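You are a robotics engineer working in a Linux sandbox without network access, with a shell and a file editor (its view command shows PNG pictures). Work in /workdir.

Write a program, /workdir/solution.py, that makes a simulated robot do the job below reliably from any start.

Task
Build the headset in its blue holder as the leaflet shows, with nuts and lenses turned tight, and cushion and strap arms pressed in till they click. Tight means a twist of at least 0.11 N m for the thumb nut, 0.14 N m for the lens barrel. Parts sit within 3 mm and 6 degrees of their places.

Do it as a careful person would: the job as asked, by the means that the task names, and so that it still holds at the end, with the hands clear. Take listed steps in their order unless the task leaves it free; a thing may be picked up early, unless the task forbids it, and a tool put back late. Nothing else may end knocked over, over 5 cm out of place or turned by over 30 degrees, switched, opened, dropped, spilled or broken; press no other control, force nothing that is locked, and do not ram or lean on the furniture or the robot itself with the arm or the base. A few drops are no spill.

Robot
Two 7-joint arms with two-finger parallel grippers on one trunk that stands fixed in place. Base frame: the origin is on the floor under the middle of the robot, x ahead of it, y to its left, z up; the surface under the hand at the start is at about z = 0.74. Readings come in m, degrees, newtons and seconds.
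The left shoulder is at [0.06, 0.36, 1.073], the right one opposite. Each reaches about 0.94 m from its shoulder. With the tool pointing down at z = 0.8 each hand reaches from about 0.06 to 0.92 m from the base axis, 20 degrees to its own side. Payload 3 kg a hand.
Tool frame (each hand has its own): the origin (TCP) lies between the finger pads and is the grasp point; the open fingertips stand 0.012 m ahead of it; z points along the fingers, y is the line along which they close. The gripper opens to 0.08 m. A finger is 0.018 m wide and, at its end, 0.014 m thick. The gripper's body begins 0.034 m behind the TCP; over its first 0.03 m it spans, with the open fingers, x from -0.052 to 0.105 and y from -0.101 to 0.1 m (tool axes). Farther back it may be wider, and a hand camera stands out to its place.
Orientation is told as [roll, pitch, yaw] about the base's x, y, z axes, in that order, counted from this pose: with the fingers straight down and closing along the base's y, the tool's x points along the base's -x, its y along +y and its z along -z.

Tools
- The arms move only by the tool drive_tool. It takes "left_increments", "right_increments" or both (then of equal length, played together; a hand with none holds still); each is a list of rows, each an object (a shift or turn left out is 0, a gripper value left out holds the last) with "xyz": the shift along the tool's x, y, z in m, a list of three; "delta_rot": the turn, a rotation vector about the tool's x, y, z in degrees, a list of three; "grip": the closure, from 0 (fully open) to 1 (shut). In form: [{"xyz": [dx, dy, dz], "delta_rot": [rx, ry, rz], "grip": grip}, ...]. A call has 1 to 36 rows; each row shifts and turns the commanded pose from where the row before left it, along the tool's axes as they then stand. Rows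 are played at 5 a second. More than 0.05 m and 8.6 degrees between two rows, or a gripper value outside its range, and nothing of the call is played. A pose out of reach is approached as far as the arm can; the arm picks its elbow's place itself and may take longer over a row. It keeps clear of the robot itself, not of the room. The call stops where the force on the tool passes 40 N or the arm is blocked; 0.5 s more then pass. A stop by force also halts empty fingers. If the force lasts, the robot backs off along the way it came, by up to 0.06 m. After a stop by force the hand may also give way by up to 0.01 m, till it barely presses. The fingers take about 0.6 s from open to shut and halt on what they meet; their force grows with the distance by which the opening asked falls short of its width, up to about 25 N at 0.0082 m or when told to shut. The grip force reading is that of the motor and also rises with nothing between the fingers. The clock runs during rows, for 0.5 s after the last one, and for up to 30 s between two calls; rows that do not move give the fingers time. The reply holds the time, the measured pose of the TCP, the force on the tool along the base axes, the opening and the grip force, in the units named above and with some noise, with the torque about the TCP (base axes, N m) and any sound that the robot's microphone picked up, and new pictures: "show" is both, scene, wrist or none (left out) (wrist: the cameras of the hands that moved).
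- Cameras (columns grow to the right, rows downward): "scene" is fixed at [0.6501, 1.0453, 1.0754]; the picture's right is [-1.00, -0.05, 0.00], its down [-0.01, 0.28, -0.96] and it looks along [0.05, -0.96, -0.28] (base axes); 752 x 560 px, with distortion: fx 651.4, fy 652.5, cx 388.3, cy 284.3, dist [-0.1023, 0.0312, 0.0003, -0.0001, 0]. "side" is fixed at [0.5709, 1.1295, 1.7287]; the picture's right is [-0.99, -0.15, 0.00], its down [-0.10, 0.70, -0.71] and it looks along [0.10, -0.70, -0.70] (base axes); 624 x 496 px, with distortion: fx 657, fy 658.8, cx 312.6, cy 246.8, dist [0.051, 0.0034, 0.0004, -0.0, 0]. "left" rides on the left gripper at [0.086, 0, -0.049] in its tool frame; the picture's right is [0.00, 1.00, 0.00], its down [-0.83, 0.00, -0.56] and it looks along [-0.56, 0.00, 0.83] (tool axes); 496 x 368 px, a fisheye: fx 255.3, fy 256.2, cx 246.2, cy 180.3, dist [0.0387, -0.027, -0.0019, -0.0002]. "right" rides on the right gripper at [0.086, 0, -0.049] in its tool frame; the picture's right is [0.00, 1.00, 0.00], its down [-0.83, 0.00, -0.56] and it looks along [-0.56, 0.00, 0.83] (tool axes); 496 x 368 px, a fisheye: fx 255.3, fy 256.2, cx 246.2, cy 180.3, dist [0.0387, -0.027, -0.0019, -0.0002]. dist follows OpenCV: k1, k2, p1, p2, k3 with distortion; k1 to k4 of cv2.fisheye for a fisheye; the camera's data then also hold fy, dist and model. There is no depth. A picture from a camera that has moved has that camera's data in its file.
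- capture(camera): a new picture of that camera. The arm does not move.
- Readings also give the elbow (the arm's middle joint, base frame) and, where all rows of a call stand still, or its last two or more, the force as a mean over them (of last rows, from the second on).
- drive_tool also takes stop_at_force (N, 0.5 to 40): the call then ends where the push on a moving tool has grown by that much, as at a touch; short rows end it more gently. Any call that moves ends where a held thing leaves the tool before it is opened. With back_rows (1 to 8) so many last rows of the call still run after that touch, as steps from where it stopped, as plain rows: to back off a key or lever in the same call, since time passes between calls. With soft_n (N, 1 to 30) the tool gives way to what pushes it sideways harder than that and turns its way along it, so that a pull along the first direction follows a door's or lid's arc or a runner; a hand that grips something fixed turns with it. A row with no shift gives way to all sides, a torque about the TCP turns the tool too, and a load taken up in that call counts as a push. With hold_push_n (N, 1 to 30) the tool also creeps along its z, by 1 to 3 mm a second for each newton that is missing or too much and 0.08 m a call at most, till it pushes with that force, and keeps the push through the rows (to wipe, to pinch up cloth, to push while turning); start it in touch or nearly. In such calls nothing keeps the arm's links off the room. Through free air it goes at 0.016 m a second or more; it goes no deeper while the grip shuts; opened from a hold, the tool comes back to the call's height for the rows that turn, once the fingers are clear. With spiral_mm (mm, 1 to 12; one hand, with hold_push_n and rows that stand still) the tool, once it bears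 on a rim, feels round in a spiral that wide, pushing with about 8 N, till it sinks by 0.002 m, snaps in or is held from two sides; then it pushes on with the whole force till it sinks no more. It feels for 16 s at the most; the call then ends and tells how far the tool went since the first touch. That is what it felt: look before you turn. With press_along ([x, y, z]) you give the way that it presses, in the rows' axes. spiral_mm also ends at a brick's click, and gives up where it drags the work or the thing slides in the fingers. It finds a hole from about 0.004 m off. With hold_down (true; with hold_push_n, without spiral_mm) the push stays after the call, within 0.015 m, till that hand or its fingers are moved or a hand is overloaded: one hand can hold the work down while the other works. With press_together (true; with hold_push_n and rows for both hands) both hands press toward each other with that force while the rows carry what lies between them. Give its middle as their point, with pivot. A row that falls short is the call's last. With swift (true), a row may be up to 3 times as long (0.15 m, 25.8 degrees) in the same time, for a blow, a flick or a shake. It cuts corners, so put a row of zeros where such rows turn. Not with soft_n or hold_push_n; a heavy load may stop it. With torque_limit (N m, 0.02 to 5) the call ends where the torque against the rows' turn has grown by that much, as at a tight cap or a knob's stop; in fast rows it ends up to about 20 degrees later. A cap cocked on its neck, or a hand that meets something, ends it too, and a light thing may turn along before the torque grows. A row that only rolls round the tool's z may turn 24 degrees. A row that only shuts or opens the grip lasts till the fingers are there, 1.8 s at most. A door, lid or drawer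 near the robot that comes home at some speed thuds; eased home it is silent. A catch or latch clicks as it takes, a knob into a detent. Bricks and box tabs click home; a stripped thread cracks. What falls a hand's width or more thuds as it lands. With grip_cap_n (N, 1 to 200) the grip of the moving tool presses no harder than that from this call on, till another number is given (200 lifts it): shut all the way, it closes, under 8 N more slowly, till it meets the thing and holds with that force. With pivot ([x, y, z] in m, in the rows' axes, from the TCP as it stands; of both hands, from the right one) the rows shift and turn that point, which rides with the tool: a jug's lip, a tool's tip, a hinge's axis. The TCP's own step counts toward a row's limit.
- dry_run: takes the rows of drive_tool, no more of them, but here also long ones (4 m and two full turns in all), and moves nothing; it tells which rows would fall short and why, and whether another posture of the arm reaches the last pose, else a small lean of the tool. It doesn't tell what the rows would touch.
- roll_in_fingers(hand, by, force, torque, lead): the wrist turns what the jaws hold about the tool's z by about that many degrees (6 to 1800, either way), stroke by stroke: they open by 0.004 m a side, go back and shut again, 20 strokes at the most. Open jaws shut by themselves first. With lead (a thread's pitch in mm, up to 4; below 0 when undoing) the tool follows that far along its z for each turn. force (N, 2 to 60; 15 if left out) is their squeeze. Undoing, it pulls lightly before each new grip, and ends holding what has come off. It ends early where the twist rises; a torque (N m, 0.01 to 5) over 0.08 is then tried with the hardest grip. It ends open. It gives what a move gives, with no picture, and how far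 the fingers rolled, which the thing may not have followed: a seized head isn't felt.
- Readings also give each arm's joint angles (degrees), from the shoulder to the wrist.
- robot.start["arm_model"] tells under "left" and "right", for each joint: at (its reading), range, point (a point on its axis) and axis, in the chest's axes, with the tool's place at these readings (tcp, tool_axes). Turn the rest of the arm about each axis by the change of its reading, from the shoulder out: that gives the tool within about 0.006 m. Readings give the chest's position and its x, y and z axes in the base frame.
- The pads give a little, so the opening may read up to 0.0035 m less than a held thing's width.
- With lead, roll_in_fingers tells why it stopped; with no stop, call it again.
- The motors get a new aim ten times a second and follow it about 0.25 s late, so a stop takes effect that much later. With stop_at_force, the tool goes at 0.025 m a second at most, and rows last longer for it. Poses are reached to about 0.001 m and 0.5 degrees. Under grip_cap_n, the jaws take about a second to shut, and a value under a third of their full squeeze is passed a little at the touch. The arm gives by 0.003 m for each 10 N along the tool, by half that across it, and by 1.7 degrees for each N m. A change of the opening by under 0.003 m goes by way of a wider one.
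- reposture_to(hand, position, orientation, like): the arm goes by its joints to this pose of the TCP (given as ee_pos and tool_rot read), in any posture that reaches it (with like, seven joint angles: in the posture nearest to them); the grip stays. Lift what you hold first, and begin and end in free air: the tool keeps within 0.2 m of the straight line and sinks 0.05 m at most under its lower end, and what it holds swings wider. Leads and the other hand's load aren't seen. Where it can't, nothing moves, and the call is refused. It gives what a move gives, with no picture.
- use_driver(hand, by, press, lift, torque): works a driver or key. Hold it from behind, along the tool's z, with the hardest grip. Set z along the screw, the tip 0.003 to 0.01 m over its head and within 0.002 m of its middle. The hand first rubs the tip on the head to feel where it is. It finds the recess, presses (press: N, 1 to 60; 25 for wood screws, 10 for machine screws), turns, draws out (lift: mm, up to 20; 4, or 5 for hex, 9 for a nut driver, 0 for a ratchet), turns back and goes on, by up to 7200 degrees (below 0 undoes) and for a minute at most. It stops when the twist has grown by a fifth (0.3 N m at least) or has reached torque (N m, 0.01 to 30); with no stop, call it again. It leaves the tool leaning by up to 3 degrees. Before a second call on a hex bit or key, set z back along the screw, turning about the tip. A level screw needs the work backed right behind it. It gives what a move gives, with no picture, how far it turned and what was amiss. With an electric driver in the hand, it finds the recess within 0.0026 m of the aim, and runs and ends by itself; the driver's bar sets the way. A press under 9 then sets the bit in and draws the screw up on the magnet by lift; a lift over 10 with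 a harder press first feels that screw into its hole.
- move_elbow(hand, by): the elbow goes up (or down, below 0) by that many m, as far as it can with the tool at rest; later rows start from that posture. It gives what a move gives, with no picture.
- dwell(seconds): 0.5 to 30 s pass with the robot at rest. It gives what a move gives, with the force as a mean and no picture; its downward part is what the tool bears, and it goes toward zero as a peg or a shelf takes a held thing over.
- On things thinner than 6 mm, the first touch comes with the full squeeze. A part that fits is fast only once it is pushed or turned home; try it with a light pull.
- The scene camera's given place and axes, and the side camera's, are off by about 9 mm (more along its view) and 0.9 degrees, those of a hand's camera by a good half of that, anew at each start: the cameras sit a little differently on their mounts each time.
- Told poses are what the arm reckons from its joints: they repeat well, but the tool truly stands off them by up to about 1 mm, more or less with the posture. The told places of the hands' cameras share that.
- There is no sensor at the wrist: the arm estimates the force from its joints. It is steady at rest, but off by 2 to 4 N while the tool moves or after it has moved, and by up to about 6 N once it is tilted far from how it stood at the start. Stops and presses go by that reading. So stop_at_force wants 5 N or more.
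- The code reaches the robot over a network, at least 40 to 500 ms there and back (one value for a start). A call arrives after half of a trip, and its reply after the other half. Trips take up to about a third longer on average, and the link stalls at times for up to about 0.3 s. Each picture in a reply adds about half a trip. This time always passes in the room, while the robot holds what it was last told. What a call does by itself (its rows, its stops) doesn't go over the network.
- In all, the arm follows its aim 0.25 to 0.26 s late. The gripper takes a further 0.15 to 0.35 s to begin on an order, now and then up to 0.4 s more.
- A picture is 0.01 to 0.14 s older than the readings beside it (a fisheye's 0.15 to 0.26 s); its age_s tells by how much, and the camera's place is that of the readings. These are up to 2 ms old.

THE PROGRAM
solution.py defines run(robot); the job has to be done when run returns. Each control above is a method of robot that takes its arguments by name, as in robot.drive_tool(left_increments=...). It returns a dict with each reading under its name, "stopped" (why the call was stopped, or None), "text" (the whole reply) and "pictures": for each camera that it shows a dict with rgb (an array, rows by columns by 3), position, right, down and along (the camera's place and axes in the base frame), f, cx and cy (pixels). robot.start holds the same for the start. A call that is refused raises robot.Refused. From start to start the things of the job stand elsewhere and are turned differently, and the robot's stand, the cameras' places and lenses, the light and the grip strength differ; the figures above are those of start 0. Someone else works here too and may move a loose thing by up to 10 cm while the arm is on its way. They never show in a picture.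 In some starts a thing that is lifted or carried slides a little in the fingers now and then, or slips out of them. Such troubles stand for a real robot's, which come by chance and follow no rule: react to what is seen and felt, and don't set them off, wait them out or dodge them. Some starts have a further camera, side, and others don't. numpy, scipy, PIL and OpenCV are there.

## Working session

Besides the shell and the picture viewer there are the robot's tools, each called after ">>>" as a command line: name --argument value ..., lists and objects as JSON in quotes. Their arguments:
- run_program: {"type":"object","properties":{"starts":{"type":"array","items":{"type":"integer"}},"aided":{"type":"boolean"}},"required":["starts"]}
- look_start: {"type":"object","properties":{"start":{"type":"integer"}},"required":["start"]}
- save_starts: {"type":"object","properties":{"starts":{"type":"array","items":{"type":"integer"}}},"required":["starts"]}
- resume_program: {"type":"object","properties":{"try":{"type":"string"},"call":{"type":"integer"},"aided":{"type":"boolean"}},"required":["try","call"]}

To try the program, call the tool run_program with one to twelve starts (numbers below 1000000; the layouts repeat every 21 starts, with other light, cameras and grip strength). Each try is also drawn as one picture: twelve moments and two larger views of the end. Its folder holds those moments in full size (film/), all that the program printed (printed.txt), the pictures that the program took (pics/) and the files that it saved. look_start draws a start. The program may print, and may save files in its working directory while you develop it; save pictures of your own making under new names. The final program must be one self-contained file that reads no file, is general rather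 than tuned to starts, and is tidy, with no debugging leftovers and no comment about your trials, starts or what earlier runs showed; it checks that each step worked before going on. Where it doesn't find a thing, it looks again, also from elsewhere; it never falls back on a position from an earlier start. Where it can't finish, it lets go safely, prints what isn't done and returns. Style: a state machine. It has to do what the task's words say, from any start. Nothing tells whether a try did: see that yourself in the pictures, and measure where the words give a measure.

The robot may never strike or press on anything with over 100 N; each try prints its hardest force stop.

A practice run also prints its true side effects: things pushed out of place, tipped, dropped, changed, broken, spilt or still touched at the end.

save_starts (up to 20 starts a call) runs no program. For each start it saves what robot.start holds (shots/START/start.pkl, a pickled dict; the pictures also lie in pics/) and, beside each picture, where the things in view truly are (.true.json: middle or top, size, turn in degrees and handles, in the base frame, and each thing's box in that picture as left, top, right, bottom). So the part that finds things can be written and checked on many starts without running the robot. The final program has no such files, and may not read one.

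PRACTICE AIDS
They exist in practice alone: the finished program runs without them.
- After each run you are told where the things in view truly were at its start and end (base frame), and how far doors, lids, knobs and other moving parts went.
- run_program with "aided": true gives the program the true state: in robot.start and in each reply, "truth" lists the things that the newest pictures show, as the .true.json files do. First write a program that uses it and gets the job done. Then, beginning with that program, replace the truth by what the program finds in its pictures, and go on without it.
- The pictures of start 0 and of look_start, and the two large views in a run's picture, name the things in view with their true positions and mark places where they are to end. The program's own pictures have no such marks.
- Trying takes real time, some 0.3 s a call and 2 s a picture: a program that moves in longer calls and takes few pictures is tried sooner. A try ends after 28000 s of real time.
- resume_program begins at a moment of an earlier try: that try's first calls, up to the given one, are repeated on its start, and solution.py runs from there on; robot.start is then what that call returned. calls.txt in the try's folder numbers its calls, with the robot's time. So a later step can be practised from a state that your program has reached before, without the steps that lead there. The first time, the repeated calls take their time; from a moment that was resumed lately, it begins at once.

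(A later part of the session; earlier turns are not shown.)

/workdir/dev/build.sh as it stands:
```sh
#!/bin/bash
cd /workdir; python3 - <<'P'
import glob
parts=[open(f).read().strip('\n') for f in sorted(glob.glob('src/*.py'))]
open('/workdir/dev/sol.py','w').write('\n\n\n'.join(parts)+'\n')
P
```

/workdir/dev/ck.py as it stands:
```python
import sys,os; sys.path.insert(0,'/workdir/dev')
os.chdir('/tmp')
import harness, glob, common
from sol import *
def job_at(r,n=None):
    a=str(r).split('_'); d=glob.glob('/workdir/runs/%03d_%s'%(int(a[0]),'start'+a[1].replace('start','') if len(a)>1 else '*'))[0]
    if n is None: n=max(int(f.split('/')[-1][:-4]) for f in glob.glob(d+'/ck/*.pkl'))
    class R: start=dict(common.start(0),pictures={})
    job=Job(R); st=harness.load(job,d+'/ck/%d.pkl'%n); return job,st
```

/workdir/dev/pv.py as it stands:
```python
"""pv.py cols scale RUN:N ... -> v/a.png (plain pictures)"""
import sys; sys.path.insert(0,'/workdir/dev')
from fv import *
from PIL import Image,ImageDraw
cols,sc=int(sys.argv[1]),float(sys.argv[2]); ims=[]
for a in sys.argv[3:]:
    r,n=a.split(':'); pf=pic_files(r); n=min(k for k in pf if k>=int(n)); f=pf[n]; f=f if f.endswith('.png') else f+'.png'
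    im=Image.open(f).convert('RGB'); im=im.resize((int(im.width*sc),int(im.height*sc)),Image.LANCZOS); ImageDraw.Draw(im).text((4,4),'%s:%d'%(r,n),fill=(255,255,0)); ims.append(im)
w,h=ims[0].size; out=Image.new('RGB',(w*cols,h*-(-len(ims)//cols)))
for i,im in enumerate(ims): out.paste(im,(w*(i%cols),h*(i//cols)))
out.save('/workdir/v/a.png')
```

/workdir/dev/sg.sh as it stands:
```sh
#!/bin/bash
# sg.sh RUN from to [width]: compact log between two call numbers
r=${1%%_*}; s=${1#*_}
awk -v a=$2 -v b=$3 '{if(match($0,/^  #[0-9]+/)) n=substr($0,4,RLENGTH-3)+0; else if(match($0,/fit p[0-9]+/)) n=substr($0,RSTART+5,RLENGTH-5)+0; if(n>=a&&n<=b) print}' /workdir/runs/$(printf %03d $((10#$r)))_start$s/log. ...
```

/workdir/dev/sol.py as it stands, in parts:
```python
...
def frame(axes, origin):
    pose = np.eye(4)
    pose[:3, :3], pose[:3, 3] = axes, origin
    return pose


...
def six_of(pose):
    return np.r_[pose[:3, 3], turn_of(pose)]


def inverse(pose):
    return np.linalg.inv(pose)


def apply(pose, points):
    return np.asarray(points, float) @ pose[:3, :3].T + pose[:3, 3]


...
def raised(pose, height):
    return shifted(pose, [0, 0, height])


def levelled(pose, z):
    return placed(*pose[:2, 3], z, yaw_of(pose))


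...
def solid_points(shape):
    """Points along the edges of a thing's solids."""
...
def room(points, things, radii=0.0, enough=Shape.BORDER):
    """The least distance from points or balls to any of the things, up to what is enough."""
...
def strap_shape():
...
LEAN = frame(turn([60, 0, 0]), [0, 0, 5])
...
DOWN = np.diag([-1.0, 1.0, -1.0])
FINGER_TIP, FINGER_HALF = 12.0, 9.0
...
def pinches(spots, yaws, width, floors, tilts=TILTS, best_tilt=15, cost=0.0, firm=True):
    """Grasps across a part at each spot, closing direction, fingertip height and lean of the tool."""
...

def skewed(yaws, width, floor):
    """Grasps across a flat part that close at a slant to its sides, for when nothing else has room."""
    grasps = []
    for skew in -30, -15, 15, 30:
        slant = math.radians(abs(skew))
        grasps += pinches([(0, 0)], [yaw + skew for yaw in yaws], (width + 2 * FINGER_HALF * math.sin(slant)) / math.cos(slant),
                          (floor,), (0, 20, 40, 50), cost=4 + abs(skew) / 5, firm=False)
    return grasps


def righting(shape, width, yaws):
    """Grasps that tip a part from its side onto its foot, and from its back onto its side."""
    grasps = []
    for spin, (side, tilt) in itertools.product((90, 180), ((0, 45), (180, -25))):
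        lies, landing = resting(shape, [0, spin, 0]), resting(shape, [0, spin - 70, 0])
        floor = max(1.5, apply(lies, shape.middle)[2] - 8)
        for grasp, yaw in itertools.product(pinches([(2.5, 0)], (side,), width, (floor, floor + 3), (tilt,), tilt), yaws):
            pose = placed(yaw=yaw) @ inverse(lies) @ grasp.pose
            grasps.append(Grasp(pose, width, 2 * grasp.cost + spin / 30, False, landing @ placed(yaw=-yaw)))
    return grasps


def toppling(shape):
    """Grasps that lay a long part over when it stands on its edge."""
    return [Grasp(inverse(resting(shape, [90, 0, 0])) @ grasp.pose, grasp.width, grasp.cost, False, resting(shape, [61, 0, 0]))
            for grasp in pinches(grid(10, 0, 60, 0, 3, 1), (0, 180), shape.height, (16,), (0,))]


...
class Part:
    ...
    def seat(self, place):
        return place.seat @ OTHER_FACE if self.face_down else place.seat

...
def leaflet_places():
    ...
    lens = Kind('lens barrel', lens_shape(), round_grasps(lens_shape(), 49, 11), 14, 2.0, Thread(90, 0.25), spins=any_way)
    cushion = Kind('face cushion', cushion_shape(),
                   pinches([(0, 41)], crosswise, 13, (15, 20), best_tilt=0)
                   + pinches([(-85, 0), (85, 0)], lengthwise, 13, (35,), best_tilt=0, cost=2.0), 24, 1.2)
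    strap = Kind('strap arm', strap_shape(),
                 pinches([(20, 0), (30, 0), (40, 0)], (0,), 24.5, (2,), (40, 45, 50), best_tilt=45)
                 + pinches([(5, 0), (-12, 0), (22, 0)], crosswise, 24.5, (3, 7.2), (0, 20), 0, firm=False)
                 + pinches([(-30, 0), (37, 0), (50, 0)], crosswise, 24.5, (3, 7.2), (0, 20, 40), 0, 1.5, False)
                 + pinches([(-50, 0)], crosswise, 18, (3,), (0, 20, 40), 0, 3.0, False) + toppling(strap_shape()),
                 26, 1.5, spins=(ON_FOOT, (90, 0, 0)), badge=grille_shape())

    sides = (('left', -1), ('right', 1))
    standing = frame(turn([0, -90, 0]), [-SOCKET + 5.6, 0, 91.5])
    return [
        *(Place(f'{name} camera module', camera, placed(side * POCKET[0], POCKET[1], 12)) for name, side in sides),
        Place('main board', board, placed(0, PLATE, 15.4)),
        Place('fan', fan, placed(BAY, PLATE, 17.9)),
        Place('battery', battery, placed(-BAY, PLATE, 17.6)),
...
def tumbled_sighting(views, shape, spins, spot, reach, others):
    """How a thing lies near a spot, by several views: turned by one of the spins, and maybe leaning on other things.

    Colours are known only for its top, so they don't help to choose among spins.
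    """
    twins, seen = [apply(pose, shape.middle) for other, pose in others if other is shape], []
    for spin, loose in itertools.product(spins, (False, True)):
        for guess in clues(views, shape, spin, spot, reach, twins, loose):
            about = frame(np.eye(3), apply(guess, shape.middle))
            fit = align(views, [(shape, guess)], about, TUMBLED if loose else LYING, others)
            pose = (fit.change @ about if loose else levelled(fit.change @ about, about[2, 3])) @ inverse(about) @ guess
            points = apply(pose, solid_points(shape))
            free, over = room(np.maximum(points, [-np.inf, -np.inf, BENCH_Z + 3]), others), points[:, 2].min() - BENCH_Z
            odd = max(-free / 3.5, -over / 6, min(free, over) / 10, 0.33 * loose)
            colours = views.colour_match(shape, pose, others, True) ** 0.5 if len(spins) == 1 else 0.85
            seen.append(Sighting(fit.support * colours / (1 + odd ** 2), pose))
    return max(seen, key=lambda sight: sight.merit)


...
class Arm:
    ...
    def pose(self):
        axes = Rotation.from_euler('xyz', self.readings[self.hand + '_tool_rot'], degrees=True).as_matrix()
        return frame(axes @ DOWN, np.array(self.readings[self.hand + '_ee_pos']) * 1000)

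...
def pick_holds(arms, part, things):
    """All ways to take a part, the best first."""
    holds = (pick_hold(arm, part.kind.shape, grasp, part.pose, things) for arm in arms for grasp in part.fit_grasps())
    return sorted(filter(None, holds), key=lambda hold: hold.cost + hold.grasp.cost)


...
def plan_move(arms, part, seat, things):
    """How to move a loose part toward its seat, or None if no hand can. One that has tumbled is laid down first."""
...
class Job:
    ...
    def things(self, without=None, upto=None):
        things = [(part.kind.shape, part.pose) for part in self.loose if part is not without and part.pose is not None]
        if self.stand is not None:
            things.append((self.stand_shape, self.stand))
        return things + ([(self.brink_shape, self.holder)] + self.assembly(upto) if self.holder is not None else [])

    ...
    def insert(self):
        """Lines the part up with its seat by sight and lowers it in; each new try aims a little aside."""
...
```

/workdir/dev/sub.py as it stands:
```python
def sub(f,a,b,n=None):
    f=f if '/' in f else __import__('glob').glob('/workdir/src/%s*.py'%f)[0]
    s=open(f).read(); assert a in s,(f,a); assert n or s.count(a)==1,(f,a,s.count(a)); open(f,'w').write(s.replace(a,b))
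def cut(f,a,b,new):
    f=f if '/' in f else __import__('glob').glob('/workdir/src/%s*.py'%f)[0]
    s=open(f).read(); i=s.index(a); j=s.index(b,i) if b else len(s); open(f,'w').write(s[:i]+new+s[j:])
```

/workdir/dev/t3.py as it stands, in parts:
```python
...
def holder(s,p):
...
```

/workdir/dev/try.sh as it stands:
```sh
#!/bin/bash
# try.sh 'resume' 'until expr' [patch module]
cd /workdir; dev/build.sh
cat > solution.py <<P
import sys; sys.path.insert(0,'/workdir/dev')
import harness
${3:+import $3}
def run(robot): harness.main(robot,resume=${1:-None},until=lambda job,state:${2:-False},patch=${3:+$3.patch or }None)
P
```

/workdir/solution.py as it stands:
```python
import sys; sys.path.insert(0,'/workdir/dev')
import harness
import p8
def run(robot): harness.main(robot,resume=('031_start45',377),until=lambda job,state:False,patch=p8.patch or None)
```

```bash
cd /workdir; dev/sg.sh 28_21 108 119 200; echo ...; dev/sg.sh 28_21 336 345 200; echo ...;  dev/sg.sh 28_21 361 370 200; echo ...; dev/sg.sh 31_51 367 377 200
```

```text
fit p108 fan sup 0.51 n42 [-0.08 0.07 -0.13 0.04 0.10 0.02]
fit p108 fan sup 0.51 n43 [-0.01 0.08 -0.27 0.10 -0.04 0.06]
fit p108 cover sup 0.48 n458 [0.09 0.44 -0.00 0.01 -0.02 -0.24]
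#109 247s L 2r  [766.6 68.9 774.4] [0.0 -0.1 -89.9] w44.8 F [-1.0 0.7 0.4] 
INSPECT @109
#110 248s L 4r  [767.2 68.6 815.1] [0.0 -0.1 -89.9] w44.8 F [0.0 1.0 -1.2] 
TRUE cooling fan [0.767, 0.059, 0.763] yaw -180.0 tilt 0 [0.758, 0.768]
fit p111 cover sup 0.51 n693 [0.13 0.33 -0.29 -0.00 -0.00 0.11]
fit p111 fan sup 0.57 n70 [0.21 0.17 0.09 0.00 -0.01 -0.14]
fit p111 fan sup 0.59 n84 [0.78 0.18 -0.20 -0.21 0.68 -0.27]
APPROACH @111 battery <- battery left tilt 0 final cost 1.7 open 50 [631.5 205.9 148.3]
#112 253s L 15r  [641.0 199.6 802.1] [-0.2 0.1 -31.8] w49.7 F [-1.0 1.2 0.6] 
TRUE flat battery [0.632, 0.207, 0.745] yaw -32.0 tilt 0 [0.74, 0.75]
fit p113 battery sup 0.68 n107 [-0.25 -0.75 -0.00 0.00 -0.01 -0.13]
PICK @113
#114 255s L 3r  [641.5 200.5 778.8] [-0.2 0.1 -31.8] w49.7 F [-1.3 1.3 0.4] 
#115 257s L 7r saf=8.0 [641.8 200.9 756.4] [-0.2 0.1 -31.8] w49.7 F [-0.1 2.2 1.4] 
#116 258s L 2r  [642.0 201.0 756.5] [0.0 -0.2 -31.8] w34.7 F [-0.1 1.8 -0.6] 
TRUE flat battery [0.633, 0.207, 0.745] yaw -32.0 tilt 0 [0.74, 0.75]
fit p117 battery sup 0.63 n89 [-0.20 -0.64 -0.03 0.00 0.01 -0.04]
CARRY @117
#118 262s L 18r  [755.9 130.0 826.2] pg[-4.44 -11.77 52.07 -0.20 -0.01 4.82] w0.0 F [0.5 1.5 -0.4] STOP 14: the held thing left the tool cmd=meas
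STOPPED stopped in row 14 (left hand): the held thing left the tool; the commanded pose is now the measured one
RECOVER @118
#119 264s L 3r  [755.6 131.6 856.6] [-0.2 -0.2 -85.0] w0.0 F [0.4 -0.2 -0.8] 
RELOCATE @119
...
#336 840s L 4r  [757.5 185.3 879.5] [0.1 -10.1 0.4] w18.5 F [0.1 0.5 -1.3] 
TRUE face cushion [0.76, 0.1, 0.818] yaw -89.0 tilt 0 [0.791, 0.845]
fit p337 visor housing sup 0.28 n620 [-0.47 0.15 -0.20 0.00 0.00 0.07]
fit p337 face cushion sup 0.48 n241 [0.07 0.42 -0.55 -0.22 0.10 0.03]
fit p337 face cushion sup 0.49 n235 [0.15 0.41 -0.76 -0.66 0.11 0.02]
APPROACH @337 left strap arm <- strap arm left tilt 45 final cost 1.9 open 38.5 [567.8 92.6 93.2]
#338 846s L 24r  [565.5 134.6 801.8] [-0.1 44.9 92.9] w38.5 F [-2.1 1.7 -0.8] 
TRUE strap arm [0.569, 0.094, 0.745] yaw 93.0 tilt 90 [0.74, 0.751]
fit p339 strap arm sup 0.58 n131 [-0.36 -0.40 -0.08 0.00 -0.00 -0.51]
fit p339 strap arm sup 0.57 n131 [-0.36 -0.40 -0.08 0.00 -0.00 -0.52]
PICK @339
#340 848s L 3r  [566.3 134.2 778.0] [-0.1 45.0 92.9] w38.5 F [-2.5 2.9 -1.0] 
#341 850s L 7r saf=8.0 [566.6 134.7 756.6] [0.0 44.9 92.4] w38.5 F [-3.6 1.5 -0.3] 
#342 852s L 2r  [566.5 134.6 756.7] [0.0 44.9 92.4] w24.1 F [-3.5 1.4 -0.5] 
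TRUE strap arm [0.569, 0.094, 0.745] yaw -144.0 tilt 90 [0.74, 0.751]
fit p343 strap arm sup 0.50 n109 [-0.07 -0.20 -0.02 0.00 -0.00 -0.09]
CARRY @343
#344 854s L 36r  [565.9 135.1 857.9] pg[100.27 -191.61 9.75 126.33 2.46 -126.11] w0.0 F [-3.2 2.5 -1.1] STOP 8: the held thing left the tool cmd=meas
STOPPED stopped in row 8 (left hand): the held thing left the tool; the commanded pose is now the measured one
RECOVER @344
#345 856s L 3r  [565.6 134.8 887.0] [-0.1 44.9 92.4] w0.0 F [-1.2 2.3 -2.2] 
RELOCATE @345
TRUE strap arm [0.568, 0.093, 0.745] yaw -85.0 tilt 90 [0.74, 0.751]
seen p346 strap arm [(0.58, '[568 93 93]')]
APPROACH @346 left strap arm <- strap arm left tilt 45 final cost 1.9 open 38.5 [567.8 92.5 92.7]
...
fit p361 visor housing sup 0.34 n274 [0.53 0.09 0.10 0.00 0.00 0.05]
fit p361 strap arm sup 0.65 n110 [0.07 -0.09 0.12 0.00 -0.02 -0.06]
fit p361 strap arm sup 0.68 n121 [1.39 -0.05 -0.68 0.18 -1.46 -0.06]
APPROACH @361 right strap arm <- strap arm right tilt 45 final cost 0.6 open 38.5 [649.8 -349.9 -89.8]
#362 890s L 20r  [399.7 470.2 1010.4] [0.0 0.2 0.1] w29.4 F [-0.4 0.9 0.2] 
#363 895s R 23r  [649.9 -372.1 801.3] [-0.2 45.0 -89.9] w38.1 F [-2.6 0.2 -0.1] 
TRUE strap arm [0.65, -0.35, 0.745] yaw -90.0 tilt 90 [0.74, 0.751]
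fit p364 strap arm sup 0.71 n131 [-0.90 -0.11 -0.11 0.00 -0.00 0.23]
PICK @364
#365 897s R 3r  [650.0 -371.1 779.1] [-0.2 45.0 -89.9] w38.1 F [-2.7 0.3 -0.1] 
#366 899s R 7r saf=8.0 [650.0 -371.2 756.6] [-0.2 45.0 -89.9] w38.1 F [-1.8 0.0 -0.5] 
#367 900s R 2r  [650.0 -371.1 756.7] [-0.2 45.0 -89.9] w24.1 F [-2.1 0.0 -0.5] 
TRUE strap arm [0.65, -0.35, 0.746] yaw -174.0 tilt 90 [0.74, 0.751]
fit p368 strap arm sup 0.63 n86 [0.99 0.12 -0.04 -0.00 -0.01 0.02]
CARRY @368
#369 909s R 36r  [759.6 -14.9 937.7] pg[4.23 -1.43 85.07 -1.02 0.04 -0.97] w0.0 F [-1.1 0.0 -1.5] heard: thud | STOP 36: the held thing left the tool cmd=meas
STOPPED stopped in row 36 (right hand): the held thing left the tool; the commanded pose is now the measured one
RECOVER @369
#370 910s R 3r  [759.0 -14.2 967.3] [1.8 -45.0 87.9] w0.0 F [-1.8 -0.5 -2.4] 
RELOCATE @370
...
#367 866s L 4r  [760.7 161.3 913.9] [0.1 -44.4 -89.7] w34.2 F [-0.1 -0.1 0.5] 
fit p368 visor housing sup 0.30 n277 [0.38 0.25 0.12 -0.00 0.00 0.01]
fit p368 strap arm sup 0.63 n112 [1.33 0.36 0.00 -0.01 0.05 0.09]
fit p368 strap arm sup 0.65 n121 [0.81 0.41 -1.65 -0.06 -2.10 -0.03]
APPROACH @368 right strap arm <- strap arm right tilt 45 final cost 0.6 open 38.5 [770.0 -349.7 -90.0]
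#369 871s L 20r  [399.6 469.5 1010.0] [0.1 0.0 0.2] w34.2 F [-1.5 -0.4 -0.7] 
#370 876s R 23r  [771.0 -372.2 801.9] [0.0 45.2 -90.1] w38.5 F [0.1 0.1 1.4] 
fit p371 strap arm sup 0.70 n131 [-0.61 -0.20 -0.12 0.00 -0.00 -0.08]
PICK @371
#372 878s R 3r  [770.1 -371.1 779.2] [0.0 45.2 -90.1] w38.5 F [0.8 0.8 1.6] 
#373 880s R 7r saf=8.0 [770.0 -371.8 757.0] [0.0 45.2 -90.1] w38.5 F [0.7 0.3 2.7] 
#374 881s R 2r  [770.1 -371.7 757.1] [0.0 45.2 -90.1] w24.1 F [0.6 0.2 2.2] 
fit p375 strap arm sup 0.59 n94 [0.97 0.43 -0.04 -0.00 -0.01 -0.11]
CARRY @375
#376 887s R 29r  [700.2 -150.1 870.1] pg[89.10 -63.63 17.86 -37.29 0.10 -37.76] w0.0 F [0.5 1.3 2.8] STOP 22: the held thing left the tool cmd=meas
STOPPED stopped in row 22 (right hand): the held thing left the tool; the commanded pose is now the measured one
RECOVER @376
#377 888s R 3r  [700.7 -152.2 899.4] [38.3 -25.0 28.0] w0.0 F [1.3 0.4 1.8] 
RELOCATE @377
```

```bash
cd /workdir; python3 - <<'P'
import sys; sys.path.insert(0,'dev')
from sub import *
cut('35','def skewed','def righting','''def skewed(yaws, width, floor, spots=((0, 0),), skews=(15, 30)):
    """Grasps across a flat part that close at a slant to its sides, for when nothing else has room."""
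    grasps = []
    for skew in skews:
        c, s = math.cos(math.radians(skew)), math.sin(math.radians(skew))
        grasps += pinches(spots, [yaw + way * skew for yaw in yaws for way in (-1, 1)], (width + 2 * FINGER_HALF * s) / c,
                          (floor,), (0, 20, 40, 50), cost=4 + skew / 5, firm=False)
    return grasps


''')
sub('35',"+ toppling(strap_shape()),","+ toppling(strap_shape())\n                 + skewed(crosswise, 24.5, 3, ((-10, 0), (30, 0)), (20, 40)),")
P
dev/build.sh; cat > /tmp/t.py <<'P'
import sys,time; sys.path.insert(0,'/workdir/dev')
from ck import *
job,st=job_at('38_45',489); part=job.part; part.grasps=part.kind.grasps
print(st,six_of(part.pose),part.face_down,len(part.grasps), six_of(job.stand@inverse(LEAN)))
t=time.time(); H=pick_holds(job.arms,part,job.things(part)); print(time.time()-t,len(H))
for h in H[:8]: print(h.arm.hand,'%.1f %.1f'%(h.cost,h.grasp.cost),h.grasp.width,h.opening,six_of(h.grasp.pose@inverse(frame(DOWN,[0,0,0]))))
p=plan_move(job.arms,part,job.holder@part.seat(job.place),job.things(part)); print(p and (p.cost,p.final,six_of(p.goal)))
P
python3 /tmp/t.py
```

```text
give_up [ 824.14 -204.12  738.14   -1.59   -0.79    4.95] False 145 [957.26 -90.62 739.95   0.01  -0.02 -97.04]
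0.26270508766174316 1
right 4.5 12.5 47.08627194983187 52.08627194983187 [-10.   0.  15.   0.   0. 140.]
(11.38641040087665, False, array([ 690., -230.,  740.,    0.,    0.,  150.]))
```

```bash
cd /workdir; python3 - <<'P'
import sys; sys.path.insert(0,'dev')
from sub import *
sub('40',"""    return max(seen, key=lambda sight: sight.merit)""","""    merit, pose = max(seen, key=lambda sight: sight.merit)
    flat = levelled(pose, BENCH_Z)
    if np.abs(apply(pose - flat, solid_points(shape))).max() < 4.5 and room(apply(raised(flat, 3), solid_points(shape)), others) > 1:
        return Sighting(merit, flat)
    return Sighting(merit, pose)""")
P
echo '{"*":[6,1,2],"from":0.1}' > dev/drops.json; dev/try.sh "('031_start45',165)" False p8; cat dev/drops.py
```

```text
import sys,glob,re
for pat in sys.argv[1:]:
  a=pat.split('_')
  for f in sorted(glob.glob('/workdir/runs/%03d_start%s/log.txt'%(int(a[0]),a[1] if len(a)>1 else '*'))):
    L=open(f).read().split('\n'); print(f.split('/')[3])
    for i,l in enumerate(L):
        if l.startswith('DROP') or l.startswith('RECOVER') and not any(x.startswith('DROP') for x in L[i-6:i]):
            t=next((x for x in L[i:i+30] if 'TRUE' in x),''); n=next((x for x in L[i:i+30] if x.startswith('EXAMINE')),'')
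            st=[]; tu=[]
            for x in L[i+1:]:
                if x.startswith('DROP') or x.startswith('INSPECT'): break
                m=re.match('([A-Z_]+) @',x)
                if m and m[1] not in('CHOOSE','RECOVER'): st.append(m[1][:3].lower())
                if 'TUMBLED' in x: tu.append(x.split('merit ')[1])
                if 'badge' in x: tu[-1]+=' b'+x.split()[1]
            print('  ',re.sub(' +',' ',re.sub('row.*at ','',l[5:])),n[8:],'->',' '.join(t.split()[1:]).split('[',1)[-1] if t else '','\n       ',' | '.join(tu[1:4:2]),'::',' '.join(st[:14]))
```

>>> resume_program --try "031_start45" --call 165 --aided true

```text
start 45: the program ran to its end; ended at 874 s after 206 calls; force stops 0; side effects: none; picture: runs/039_start45/film.png
truly, at the start (base frame, m): main board middle [0.76, 0.235, 0.746], turned -107.0 degrees; flat battery middle [0.625, 0.071, 0.745], turned -50.0 degrees; cooling fan middle [0.605, 0.178, 0.745], turned -91.0 degrees; screen carrier middle [0.879, 0.068, 0.749], turned 91.0 degrees; visor housing middle [0.862, -0.34, 0.757], turned -91.0 degrees; camera module middle [0.673, 0.253, 0.748], turned 91.0 degrees; eye screen middle [0.59, 0.324, 0.745], turned 97.0 degrees; camera module middle [0.643, 0.323, 0.748], turned -155.0 degrees; eye screen middle [0.897, 0.267, 0.745], turned -108.0 degrees; thumb nut middle [0.771, -0.454, 0.748], turned -144.0 degrees; lens barrel middle [0.593, -0.189, 0.751], turned 76.0 degrees; strap arm middle [0.573, -0.081, 0.745], turned 79.0 degrees; thumb nut middle [0.627, -0.562, 0.748], turned -114.0 degrees; lens barrel middle [0.723, -0.513, 0.751], turned 66.0 degrees; strap arm middle [0.655, -0.06, 0.745], turned -97.0 degrees; face cushion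 middle [0.7, -0.284, 0.767], turned -95.0 degrees
truly, at the end (base frame, m): main board middle [0.766, -0.051, 0.762], turned -89.0 degrees; flat battery middle [0.766, -0.011, 0.763], turned -89.0 degrees; cooling fan middle [0.767, -0.089, 0.763], turned -178.0 degrees; screen carrier middle [0.767, -0.051, 0.767], turned -89.0 degrees; visor housing middle [0.862, -0.34, 0.757], turned -91.0 degrees; camera module middle [0.727, -0.098, 0.76], turned 90.0 degrees; eye screen middle [0.768, -0.019, 0.778], turned 91.0 degrees; camera module middle [0.726, -0.005, 0.76], turned 1.0 degrees; eye screen middle [0.707, 0.082, 0.75], turned -176.0 degrees; thumb nut middle [0.771, -0.454, 0.748], turned -144.0 degrees; lens barrel middle [0.593, -0.189, 0.751], turned 76.0 degrees; strap arm middle [0.573, -0.081, 0.745], turned 79.0 degrees; thumb nut middle [0.627, -0.562, 0.748], turned -114.0 degrees; lens barrel middle [0.723, -0.513, 0.751], turned 66.0 degrees; strap arm middle [0.591, -0.389, 0.745], turned -90.0 degrees; face cushion middle [0.7, -0.284, 0.767], turned -95.0 degrees
Giving up: too many tries to find the right eye screen.
Not fitted: right eye screen, visor housing, left thumb nut, right thumb nut, left lens barrel, right lens barrel, face cushion, left strap arm, right strap arm.
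done ['left eye screen'] calls 371 real 267
```

```bash
cd /workdir; python3 dev/drops.py 39; dev/sg.sh 39_45 0 999 150 | grep -v "^#[0-9]* [0-9]*s [LR] [0-9]*r *\[" | sed -n '/DROP/,$p' | uniq | grep -v "^fit\|^#" | head -70
```

```text
039_start45
   eye screen [-128. -41. 60.] @178 -> 0.723, 0.083, 0.75] yaw 103.0 tilt 11 [0.74, 0.759] 
        0.54 [722.9 82.3 749.3] yaw 12 tilt 11 | 0.59 [795.6 149.5 744.5] yaw -163 tilt 0 flat :: exa app rel exa app pic car ins
   eye screen [-80. -25. 75.] @244 -> 0.768, -0.019, 0.778] yaw 91.0 tilt 0 [0.773, 0.782] 
        0.14 [773.2 -14.3 765.4] yaw 177 tilt 18 :: exa sea sea sea sea sea giv fin
DROP eye screen row 20 of 28 at [-128.  -41.   60.]
RECOVER @177
EXAMINE @178
TRUE eye screen [0.723, 0.083, 0.75] yaw 103.0 tilt 11 [0.74, 0.759]
TUMBLED [180, 182, 184] eye screen merit 0.57 [722.8 82.5 748.8] yaw -167 tilt 9
TRUE eye screen [0.723, 0.083, 0.75] yaw 103.0 tilt 11 [0.74, 0.759]
TUMBLED [186, 188, 190] eye screen merit 0.54 [722.9 82.3 749.3] yaw 12 tilt 11
APPROACH @190 left eye screen <- eye screen left tilt 10 stage cost 1.7 open 58 [722.9 81.5 744.9 12.5 10.6] 
TRUE eye screen [0.796, 0.151, 0.745] yaw 107.0 tilt 0 [0.74, 0.749]
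RELOCATE @192
TRUE eye screen [0.796, 0.151, 0.745] yaw 107.0 tilt 0 [0.74, 0.749]
seen p194 eye screen [(0.6, '[795 150 17]')]
EXAMINE @194
TRUE eye screen [0.796, 0.151, 0.745] yaw 107.0 tilt 0 [0.74, 0.749]
TUMBLED [196, 198, 200] eye screen merit 0.54 [795.5 149.3 744.5] yaw -73 tilt 0 flat
TRUE eye screen [0.796, 0.151, 0.745] yaw 107.0 tilt 0 [0.74, 0.749]
TUMBLED [202, 204, 206] eye screen merit 0.59 [795.6 149.5 744.5] yaw -163 tilt 0 flat
APPROACH @206 left eye screen <- eye screen left tilt 20 final cost 2.1 open 58 [795.6 149.5 740.0 -162.9 0.0] 
TRUE eye screen [0.796, 0.151, 0.745] yaw 107.0 tilt 0 [0.74, 0.749]
PICK @208
TRUE eye screen [0.796, 0.151, 0.745] yaw 107.0 tilt 0 [0.74, 0.749]
CARRY @212
INSERT @214
TRUE eye screen [0.767, -0.019, 0.794] yaw 91.0 tilt 0 [0.789, 0.799]
TRUE eye screen [0.768, -0.019, 0.777] yaw 91.0 tilt 0 [0.773, 0.782]
INSPECT @220
TRUE eye screen [0.767, -0.019, 0.778] yaw 91.0 tilt 0 [0.773, 0.782]
APPROACH @222 right eye screen <- eye screen left tilt 30 stage cost 4.8 open 58 [897.9 266.5 740.0 73.1 0.0] 
TRUE eye screen [0.897, 0.267, 0.745] yaw -108.0 tilt 0 [0.74, 0.749]
PICK @224
TRUE eye screen [0.897, 0.266, 0.745] yaw -108.0 tilt 0 [0.74, 0.749]
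SET_DOWN @228
APPROACH @234 right eye screen <- eye screen right tilt 10 final cost 2.0 open 53 [709.8 109.6 740.0 89.9 0.0] 
TRUE eye screen [0.709, 0.11, 0.745] yaw -90.0 tilt 0 [0.74, 0.749]
PICK @237
TRUE eye screen [0.709, 0.11, 0.745] yaw -90.0 tilt 0 [0.74, 0.75]
CARRY @241
DROP eye screen row 9 of 18 at [-80. -25.  75.]
RECOVER @243
EXAMINE @244
TRUE eye screen [0.768, -0.019, 0.778] yaw 91.0 tilt 0 [0.773, 0.782]
TUMBLED [246, 248, 250] eye screen merit 0.26 [786.2 -8.9 744.5] yaw -179 tilt 0 flat
TRUE eye screen [0.768, -0.019, 0.778] yaw 91.0 tilt 0 [0.773, 0.782]
TUMBLED [252, 254, 256] eye screen merit 0.14 [773.2 -14.3 765.4] yaw 177 tilt 18
SEARCH @256
TRUE eye screen [0.768, -0.019, 0.778] yaw 91.0 tilt 0 [0.773, 0.782]
seen p263 eye screen [(0.19, '[696 554 1]'), (0.14, '[808 -33 90]')]
TRUE eye screen [0.768, -0.019, 0.778] yaw 91.0 tilt 0 [0.773, 0.782]
seen p284 eye screen [(0.18, '[708 79 94]')]
SEARCH @284
TRUE eye screen [0.768, -0.019, 0.778] yaw 91.0 tilt 0 [0.773, 0.782]
seen p291 eye screen [(0.18, '[697 552 89]'), (0.11, '[814 -35 117]')]
TRUE eye screen [0.768, -0.019, 0.778] yaw 91.0 tilt 0 [0.773, 0.782]
seen p312 eye screen [(0.16, '[708 78 93]')]
SEARCH @312
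TRUE eye screen [0.768, -0.019, 0.778] yaw 91.0 tilt 0 [0.773, 0.782]
seen p340 eye screen [(0.16, '[707 78 92]')]
SEARCH @340
TRUE eye screen [0.768, -0.019, 0.778] yaw 91.0 tilt 0 [0.773, 0.782]
seen p345 eye screen [(0.16, '[806 -65 94]'), (0.13, '[804 558 -0]')]
TRUE eye screen [0.768, -0.019, 0.778] yaw 91.0 tilt 0 [0.773, 0.782]
seen p368 eye screen [(0.17, '[708 79 3]')]
SEARCH @368
Giving up: too many tries to find the right eye screen.
GIVE_UP @368
FINISH @369
Not fitted: right eye screen, visor housing, left thumb nut, right thumb nut, left lens barrel, right lens barrel, face cushion, left strap arm, right
```

```bash
cd /workdir; cat dev/tv.py dev/tt.py; python3 dev/pv.py 3 0.85 39_45:246 39_45:248 39_45:250
```

```text
"""tv.py RUN:index ... overlays of the tumbled sightings"""
import sys; sys.path.insert(0,'/workdir/dev')
from fv import *
def tumbled(r): return pickle.load(open(run_dir(r)+'/tumbled.pkl','rb'))
def load_t(r,i):
    vs,name,spins,spot,reach,others,merit,pose=tumbled(r)[i]; pf=pic_files(r)
    others=th(others); V=Views(View(common.loadpic(pf[n]),t,m,w,[o for o in others if o[0] is SH['holder']]) for n,t,m,w in vs)
    return V,SH[NAMES[name]],spins,spot,reach,others,merit,pose
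def crop(v,sh,pose,size):
    c=v.project(apply(pose,sh.middle)); r=max(12,(sh.radius+8)*255/np.linalg.norm(v.eye-pose[:3,3])); k=size/2/r
    M=np.array([[k,0,size/2-k*c[0]],[0,k,size/2-k*c[1]]]); return cv2.warpAffine((255*(v.rgb[:,:,::-1]/255.)**.8).astype(np.uint8),M,(size,size),flags=cv2.INTER_CUBIC),M
if __name__=='__main__':
    ims=[]; size=int(sys.argv[1])
    for a in sys.argv[2:]:
        r,i=a.split(':'); V,sh,spins,spot,reach,others,merit,pose=load_t(r,int(i.rstrip('r')))
        for v in V:
            im,M=crop(v,sh,pose,size)
            if not i.endswith('r'):
                for p in v.project(v.edges([(sh,pose)],others)[:,:3]): cv2.circle(im,tuple(np.round(M@[*p,1]).astype(int).tolist()),1,(0,255,0),-1)
            cv2.putText(im,a,(2,11),0,.4,(0,255,255),1); ims.append(im)
    montage(ims,1500//size,'/workdir/v/a.png')
"""tt.py RUN[:i,j] ... : re-runs the tumbled sightings against the truth"""
import sys,time; sys.path.insert(0,'/workdir/dev')
from tv import *
import sol
from multiprocessing import Pool
def truths(r):
    out=[]; t=''
    for l in open(run_dir(r)+'/log.txt'):
        if 'TRUE' in l: t=l.split('TRUE ')[1].strip()
        if 'TUMBLED' in l: out.append(t)
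    return out
KINDS={p.kind.name:p.kind for p in leaflet_places()}
def one(a):
    r,i=a; V,sh,spins,spot,reach,others,merit,pose=load_t(r,i); t0=time.time(); name=tumbled(r)[i][1]
    if reach<50: spins=KINDS[name].spins
    m,p=tumbled_sighting(V,sh,spins,spot,reach,others); t=truths(r)[i]; c=np.array(eval(t[t.index('['):t.index(']')+1]))*1e3; T=t.split()
    tilt=float(T[T.index('tilt')+1]); yaw=float(T[T.index('yaw')+1]); d=apply(p,sh.middle)-c
    return '%s:%d %-8s r%-3d m %.2f d %s tilt %.0f/%.0f yaw %.0f/%.0f %s %.0fs'%(r,i,name.split()[-1],reach,m,d.round(),tilt_of(p),tilt,yaw_of(p),yaw,'flat'*on_bench(p),time.time()-t0)
if __name__=='__main__':
    jobs=[]
    for a in sys.argv[1:]:
        r,_,i=a.partition(':'); jobs+=[(r,k) for k in (map(int,i.split(',')) if i else range(1,len(tumbled(r)),2))]
    cv2.setNumThreads(1)
    with Pool(2) as P:
        for l in P.imap(one,jobs): print(l,flush=True)
```

View /workdir/v/a.png

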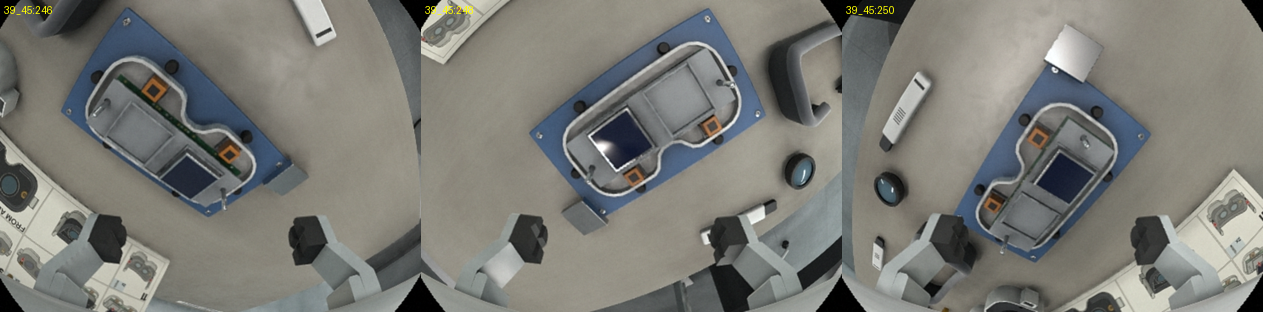

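```bash
cd /workdir; python3 dev/drops.py 32 33 34 35 36 38 39 | grep -v "^        " | cut -c1-130; ls runs | tr '\n' ' ' | tail -c 500; cat dev/fall.py | head -30
```

```text
032_start52
033_start52
034_start52
035_start44
   face cushion [ -0. -30. 83.]  -> 0.682, 0.035, 0.79] yaw -83.0 tilt 48 [0.737, 0.844] 
035_start57
   ER @151  -> 0.665, 0.37, 0.745] yaw 152.0 tilt 0 [0.74, 0.75] 
   lens barrel [-32. 7. 68.]  -> 0.768, 0.083, 0.799] yaw -135.0 tilt 0 [0.788, 0.81] 
   lens barrel [ 110. -100. 26.]  -> 0.661, -0.058, 0.751] yaw 106.0 tilt 0 [0.74, 0.761] 
035_start59
   screen carrier [ 0. 6. 74.]  -> 0.842, 0.044, 0.758] yaw -95.0 tilt 158 [0.738, 0.777] 
035_start60
   visor housing [259. 81. 26.]  -> 0.838, -0.16, 0.757] yaw -88.0 tilt 0 [0.74, 0.774] 
   visor housing [ 0. -90. 75.]  -> 0.647, 0.119, 0.761] yaw -91.0 tilt 5 [0.74, 0.782] 
   thumb nut [ 79. -139. 26.]  -> 0.613, 0.014, 0.748] yaw -130.0 tilt 0 [0.74, 0.757] 
   thumb nut [ 51. -113. 26.]  -> 0.598, 0.045, 0.748] yaw 141.0 tilt 180 [0.74, 0.757] 
035_start61
   camera module [-336. 61. 26.]  -> 0.819, 0.283, 0.748] yaw 27.0 tilt 0 [0.74, 0.756] 
   camera module [-334. 59. 26.]  -> 0.818, 0.283, 0.748] yaw 27.0 tilt 0 [0.74, 0.756] 
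   camera module [ 21. -43. 34.]  -> 0.711, -0.058, 0.756] yaw -172.0 tilt 0 [0.748, 0.764] 
035_start62
   main board [-146. -70. 27.]  -> 0.686, 0.092, 0.755] yaw -114.0 tilt 7 [0.74, 0.77] 
036_start44
   camera module [-92. -90. 29.] @58 -> 0.662, 0.1, 0.748] yaw 154.0 tilt 180 [0.74, 0.756] 
   camera module [-33. -77. 34.] @165 -> 0.672, 0.055, 0.748] yaw -93.0 tilt 90 [0.74, 0.756] 
   main board [-0. 6. 74.] @233 -> 0.658, 0.05, 0.755] yaw -90.0 tilt 7 [0.74, 0.77] 
   fan [-103. -162. 28.] @285 -> 0.597, 0.153, 0.745] yaw 121.0 tilt 0 [0.74, 0.75] 
   battery [-348. -102. 26.] @322 -> 0.652, 0.409, 0.745] yaw -61.0 tilt 0 [0.74, 0.75] 
   screen carrier [-138. -34. 74.] @371 -> 0.741, 0.207, 0.751] yaw -9.0 tilt 178 [0.739, 0.763] 
036_start57
   camera module [-47. -34. 34.] @57 -> 0.639, 0.145, 0.748] yaw 21.0 tilt 90 [0.74, 0.756] 
   camera module [ -59. -100. 27.] @99 -> 0.644, 0.075, 0.748] yaw -160.0 tilt 90 [0.74, 0.756] 
036_start59
   camera module [-100. -87. 30.] @59 -> 0.679, 0.135, 0.748] yaw -5.0 tilt 90 [0.74, 0.756] 
   camera module [ 47. -33. 34.] @104 -> 0.726, 0.001, 0.764] yaw -39.0 tilt 51 [0.752, 0.777] 
038_start45
   strap arm [-94. -60. 170.] @389 -> 0.712, 0.05, 0.807] yaw -89.0 tilt 0 [0.748, 0.867] 
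   strap arm [ 94. 0. 169.] @477 -> 0.824, -0.203, 0.745] yaw -118.0 tilt 90 [0.74, 0.751] 
039_start45
   eye screen [-128. -41. 60.] @178 -> 0.723, 0.083, 0.75] yaw 103.0 tilt 11 [0.74, 0.759] 
   eye screen [-80. -25. 75.] @244 -> 0.768, -0.019, 0.778] yaw 91.0 tilt 0 [0.773, 0.782] 
art5 020_start5 021_start5 022_start5 023_start5 024_start5 025_start5 026_start1 026_start16 026_start7 027_start1 027_start16 028_start21 028_start25 028_start28 028_start32 028_start33 028_start35 029_start33 030_start28 031_start45 031_start48 031_start50 031_start51 031_start52 031_start55 032_start52 033_start52 034_start52 035_start44 035_start57 035_start59 035_start60 035_start61 035_start62 036_start44 036_start57 036_start59 037_start63 037_start64 037_start66 038_start45 039_start45 import sys,time; sys.path.insert(0,'/workdir/dev')
from fv import *
from ck import job_at
CASES=[('35_44',348),('35_57',353),('35_59',156),('35_60',240),('35_60',427),('35_61',96),('35_62',79),('35_57',368),('35_60',229),('35_60',416),('35_61',59)]
def case(r,n,k=3):
    job,st=job_at(r,n); pf=pic_files(r); arm=job.plan.arm; ns=sorted(m for m in pf if m>n and arm.hand in pf[m])[:k]
    vs=[mkview(common.loadpic(pf[m]),arm.mount) for m in ns]
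    for v in vs: v.covers=arm.covers
    L=open(run_dir(r)+'/log.txt').read(); t=L[L.index('@%d\n'%n):]; t=t[t.index('TRUE'):].split('\n')[0]
    return job,Views(vs),t
if __name__=='__main__':
  for r,n in CASES:
    job,vs,t=case(r,n); sh=job.part.kind.shape; t0=time.time()
    print(r,n,t,'last',job.part.pose[:3,3])
    oth=job.things(job.part); m,p=tumbled_sighting(vs,sh,job.part.kind.spins,job.part.pose[:3,3],130,oth)
    print('   %.2f'%m,apply(p,sh.middle).round(1),'yaw %.0f tilt %.0f'%(yaw_of(p),tilt_of(p)),on_bench(p),end='')
    print('   %.1fs'%(time.time()-t0))
```

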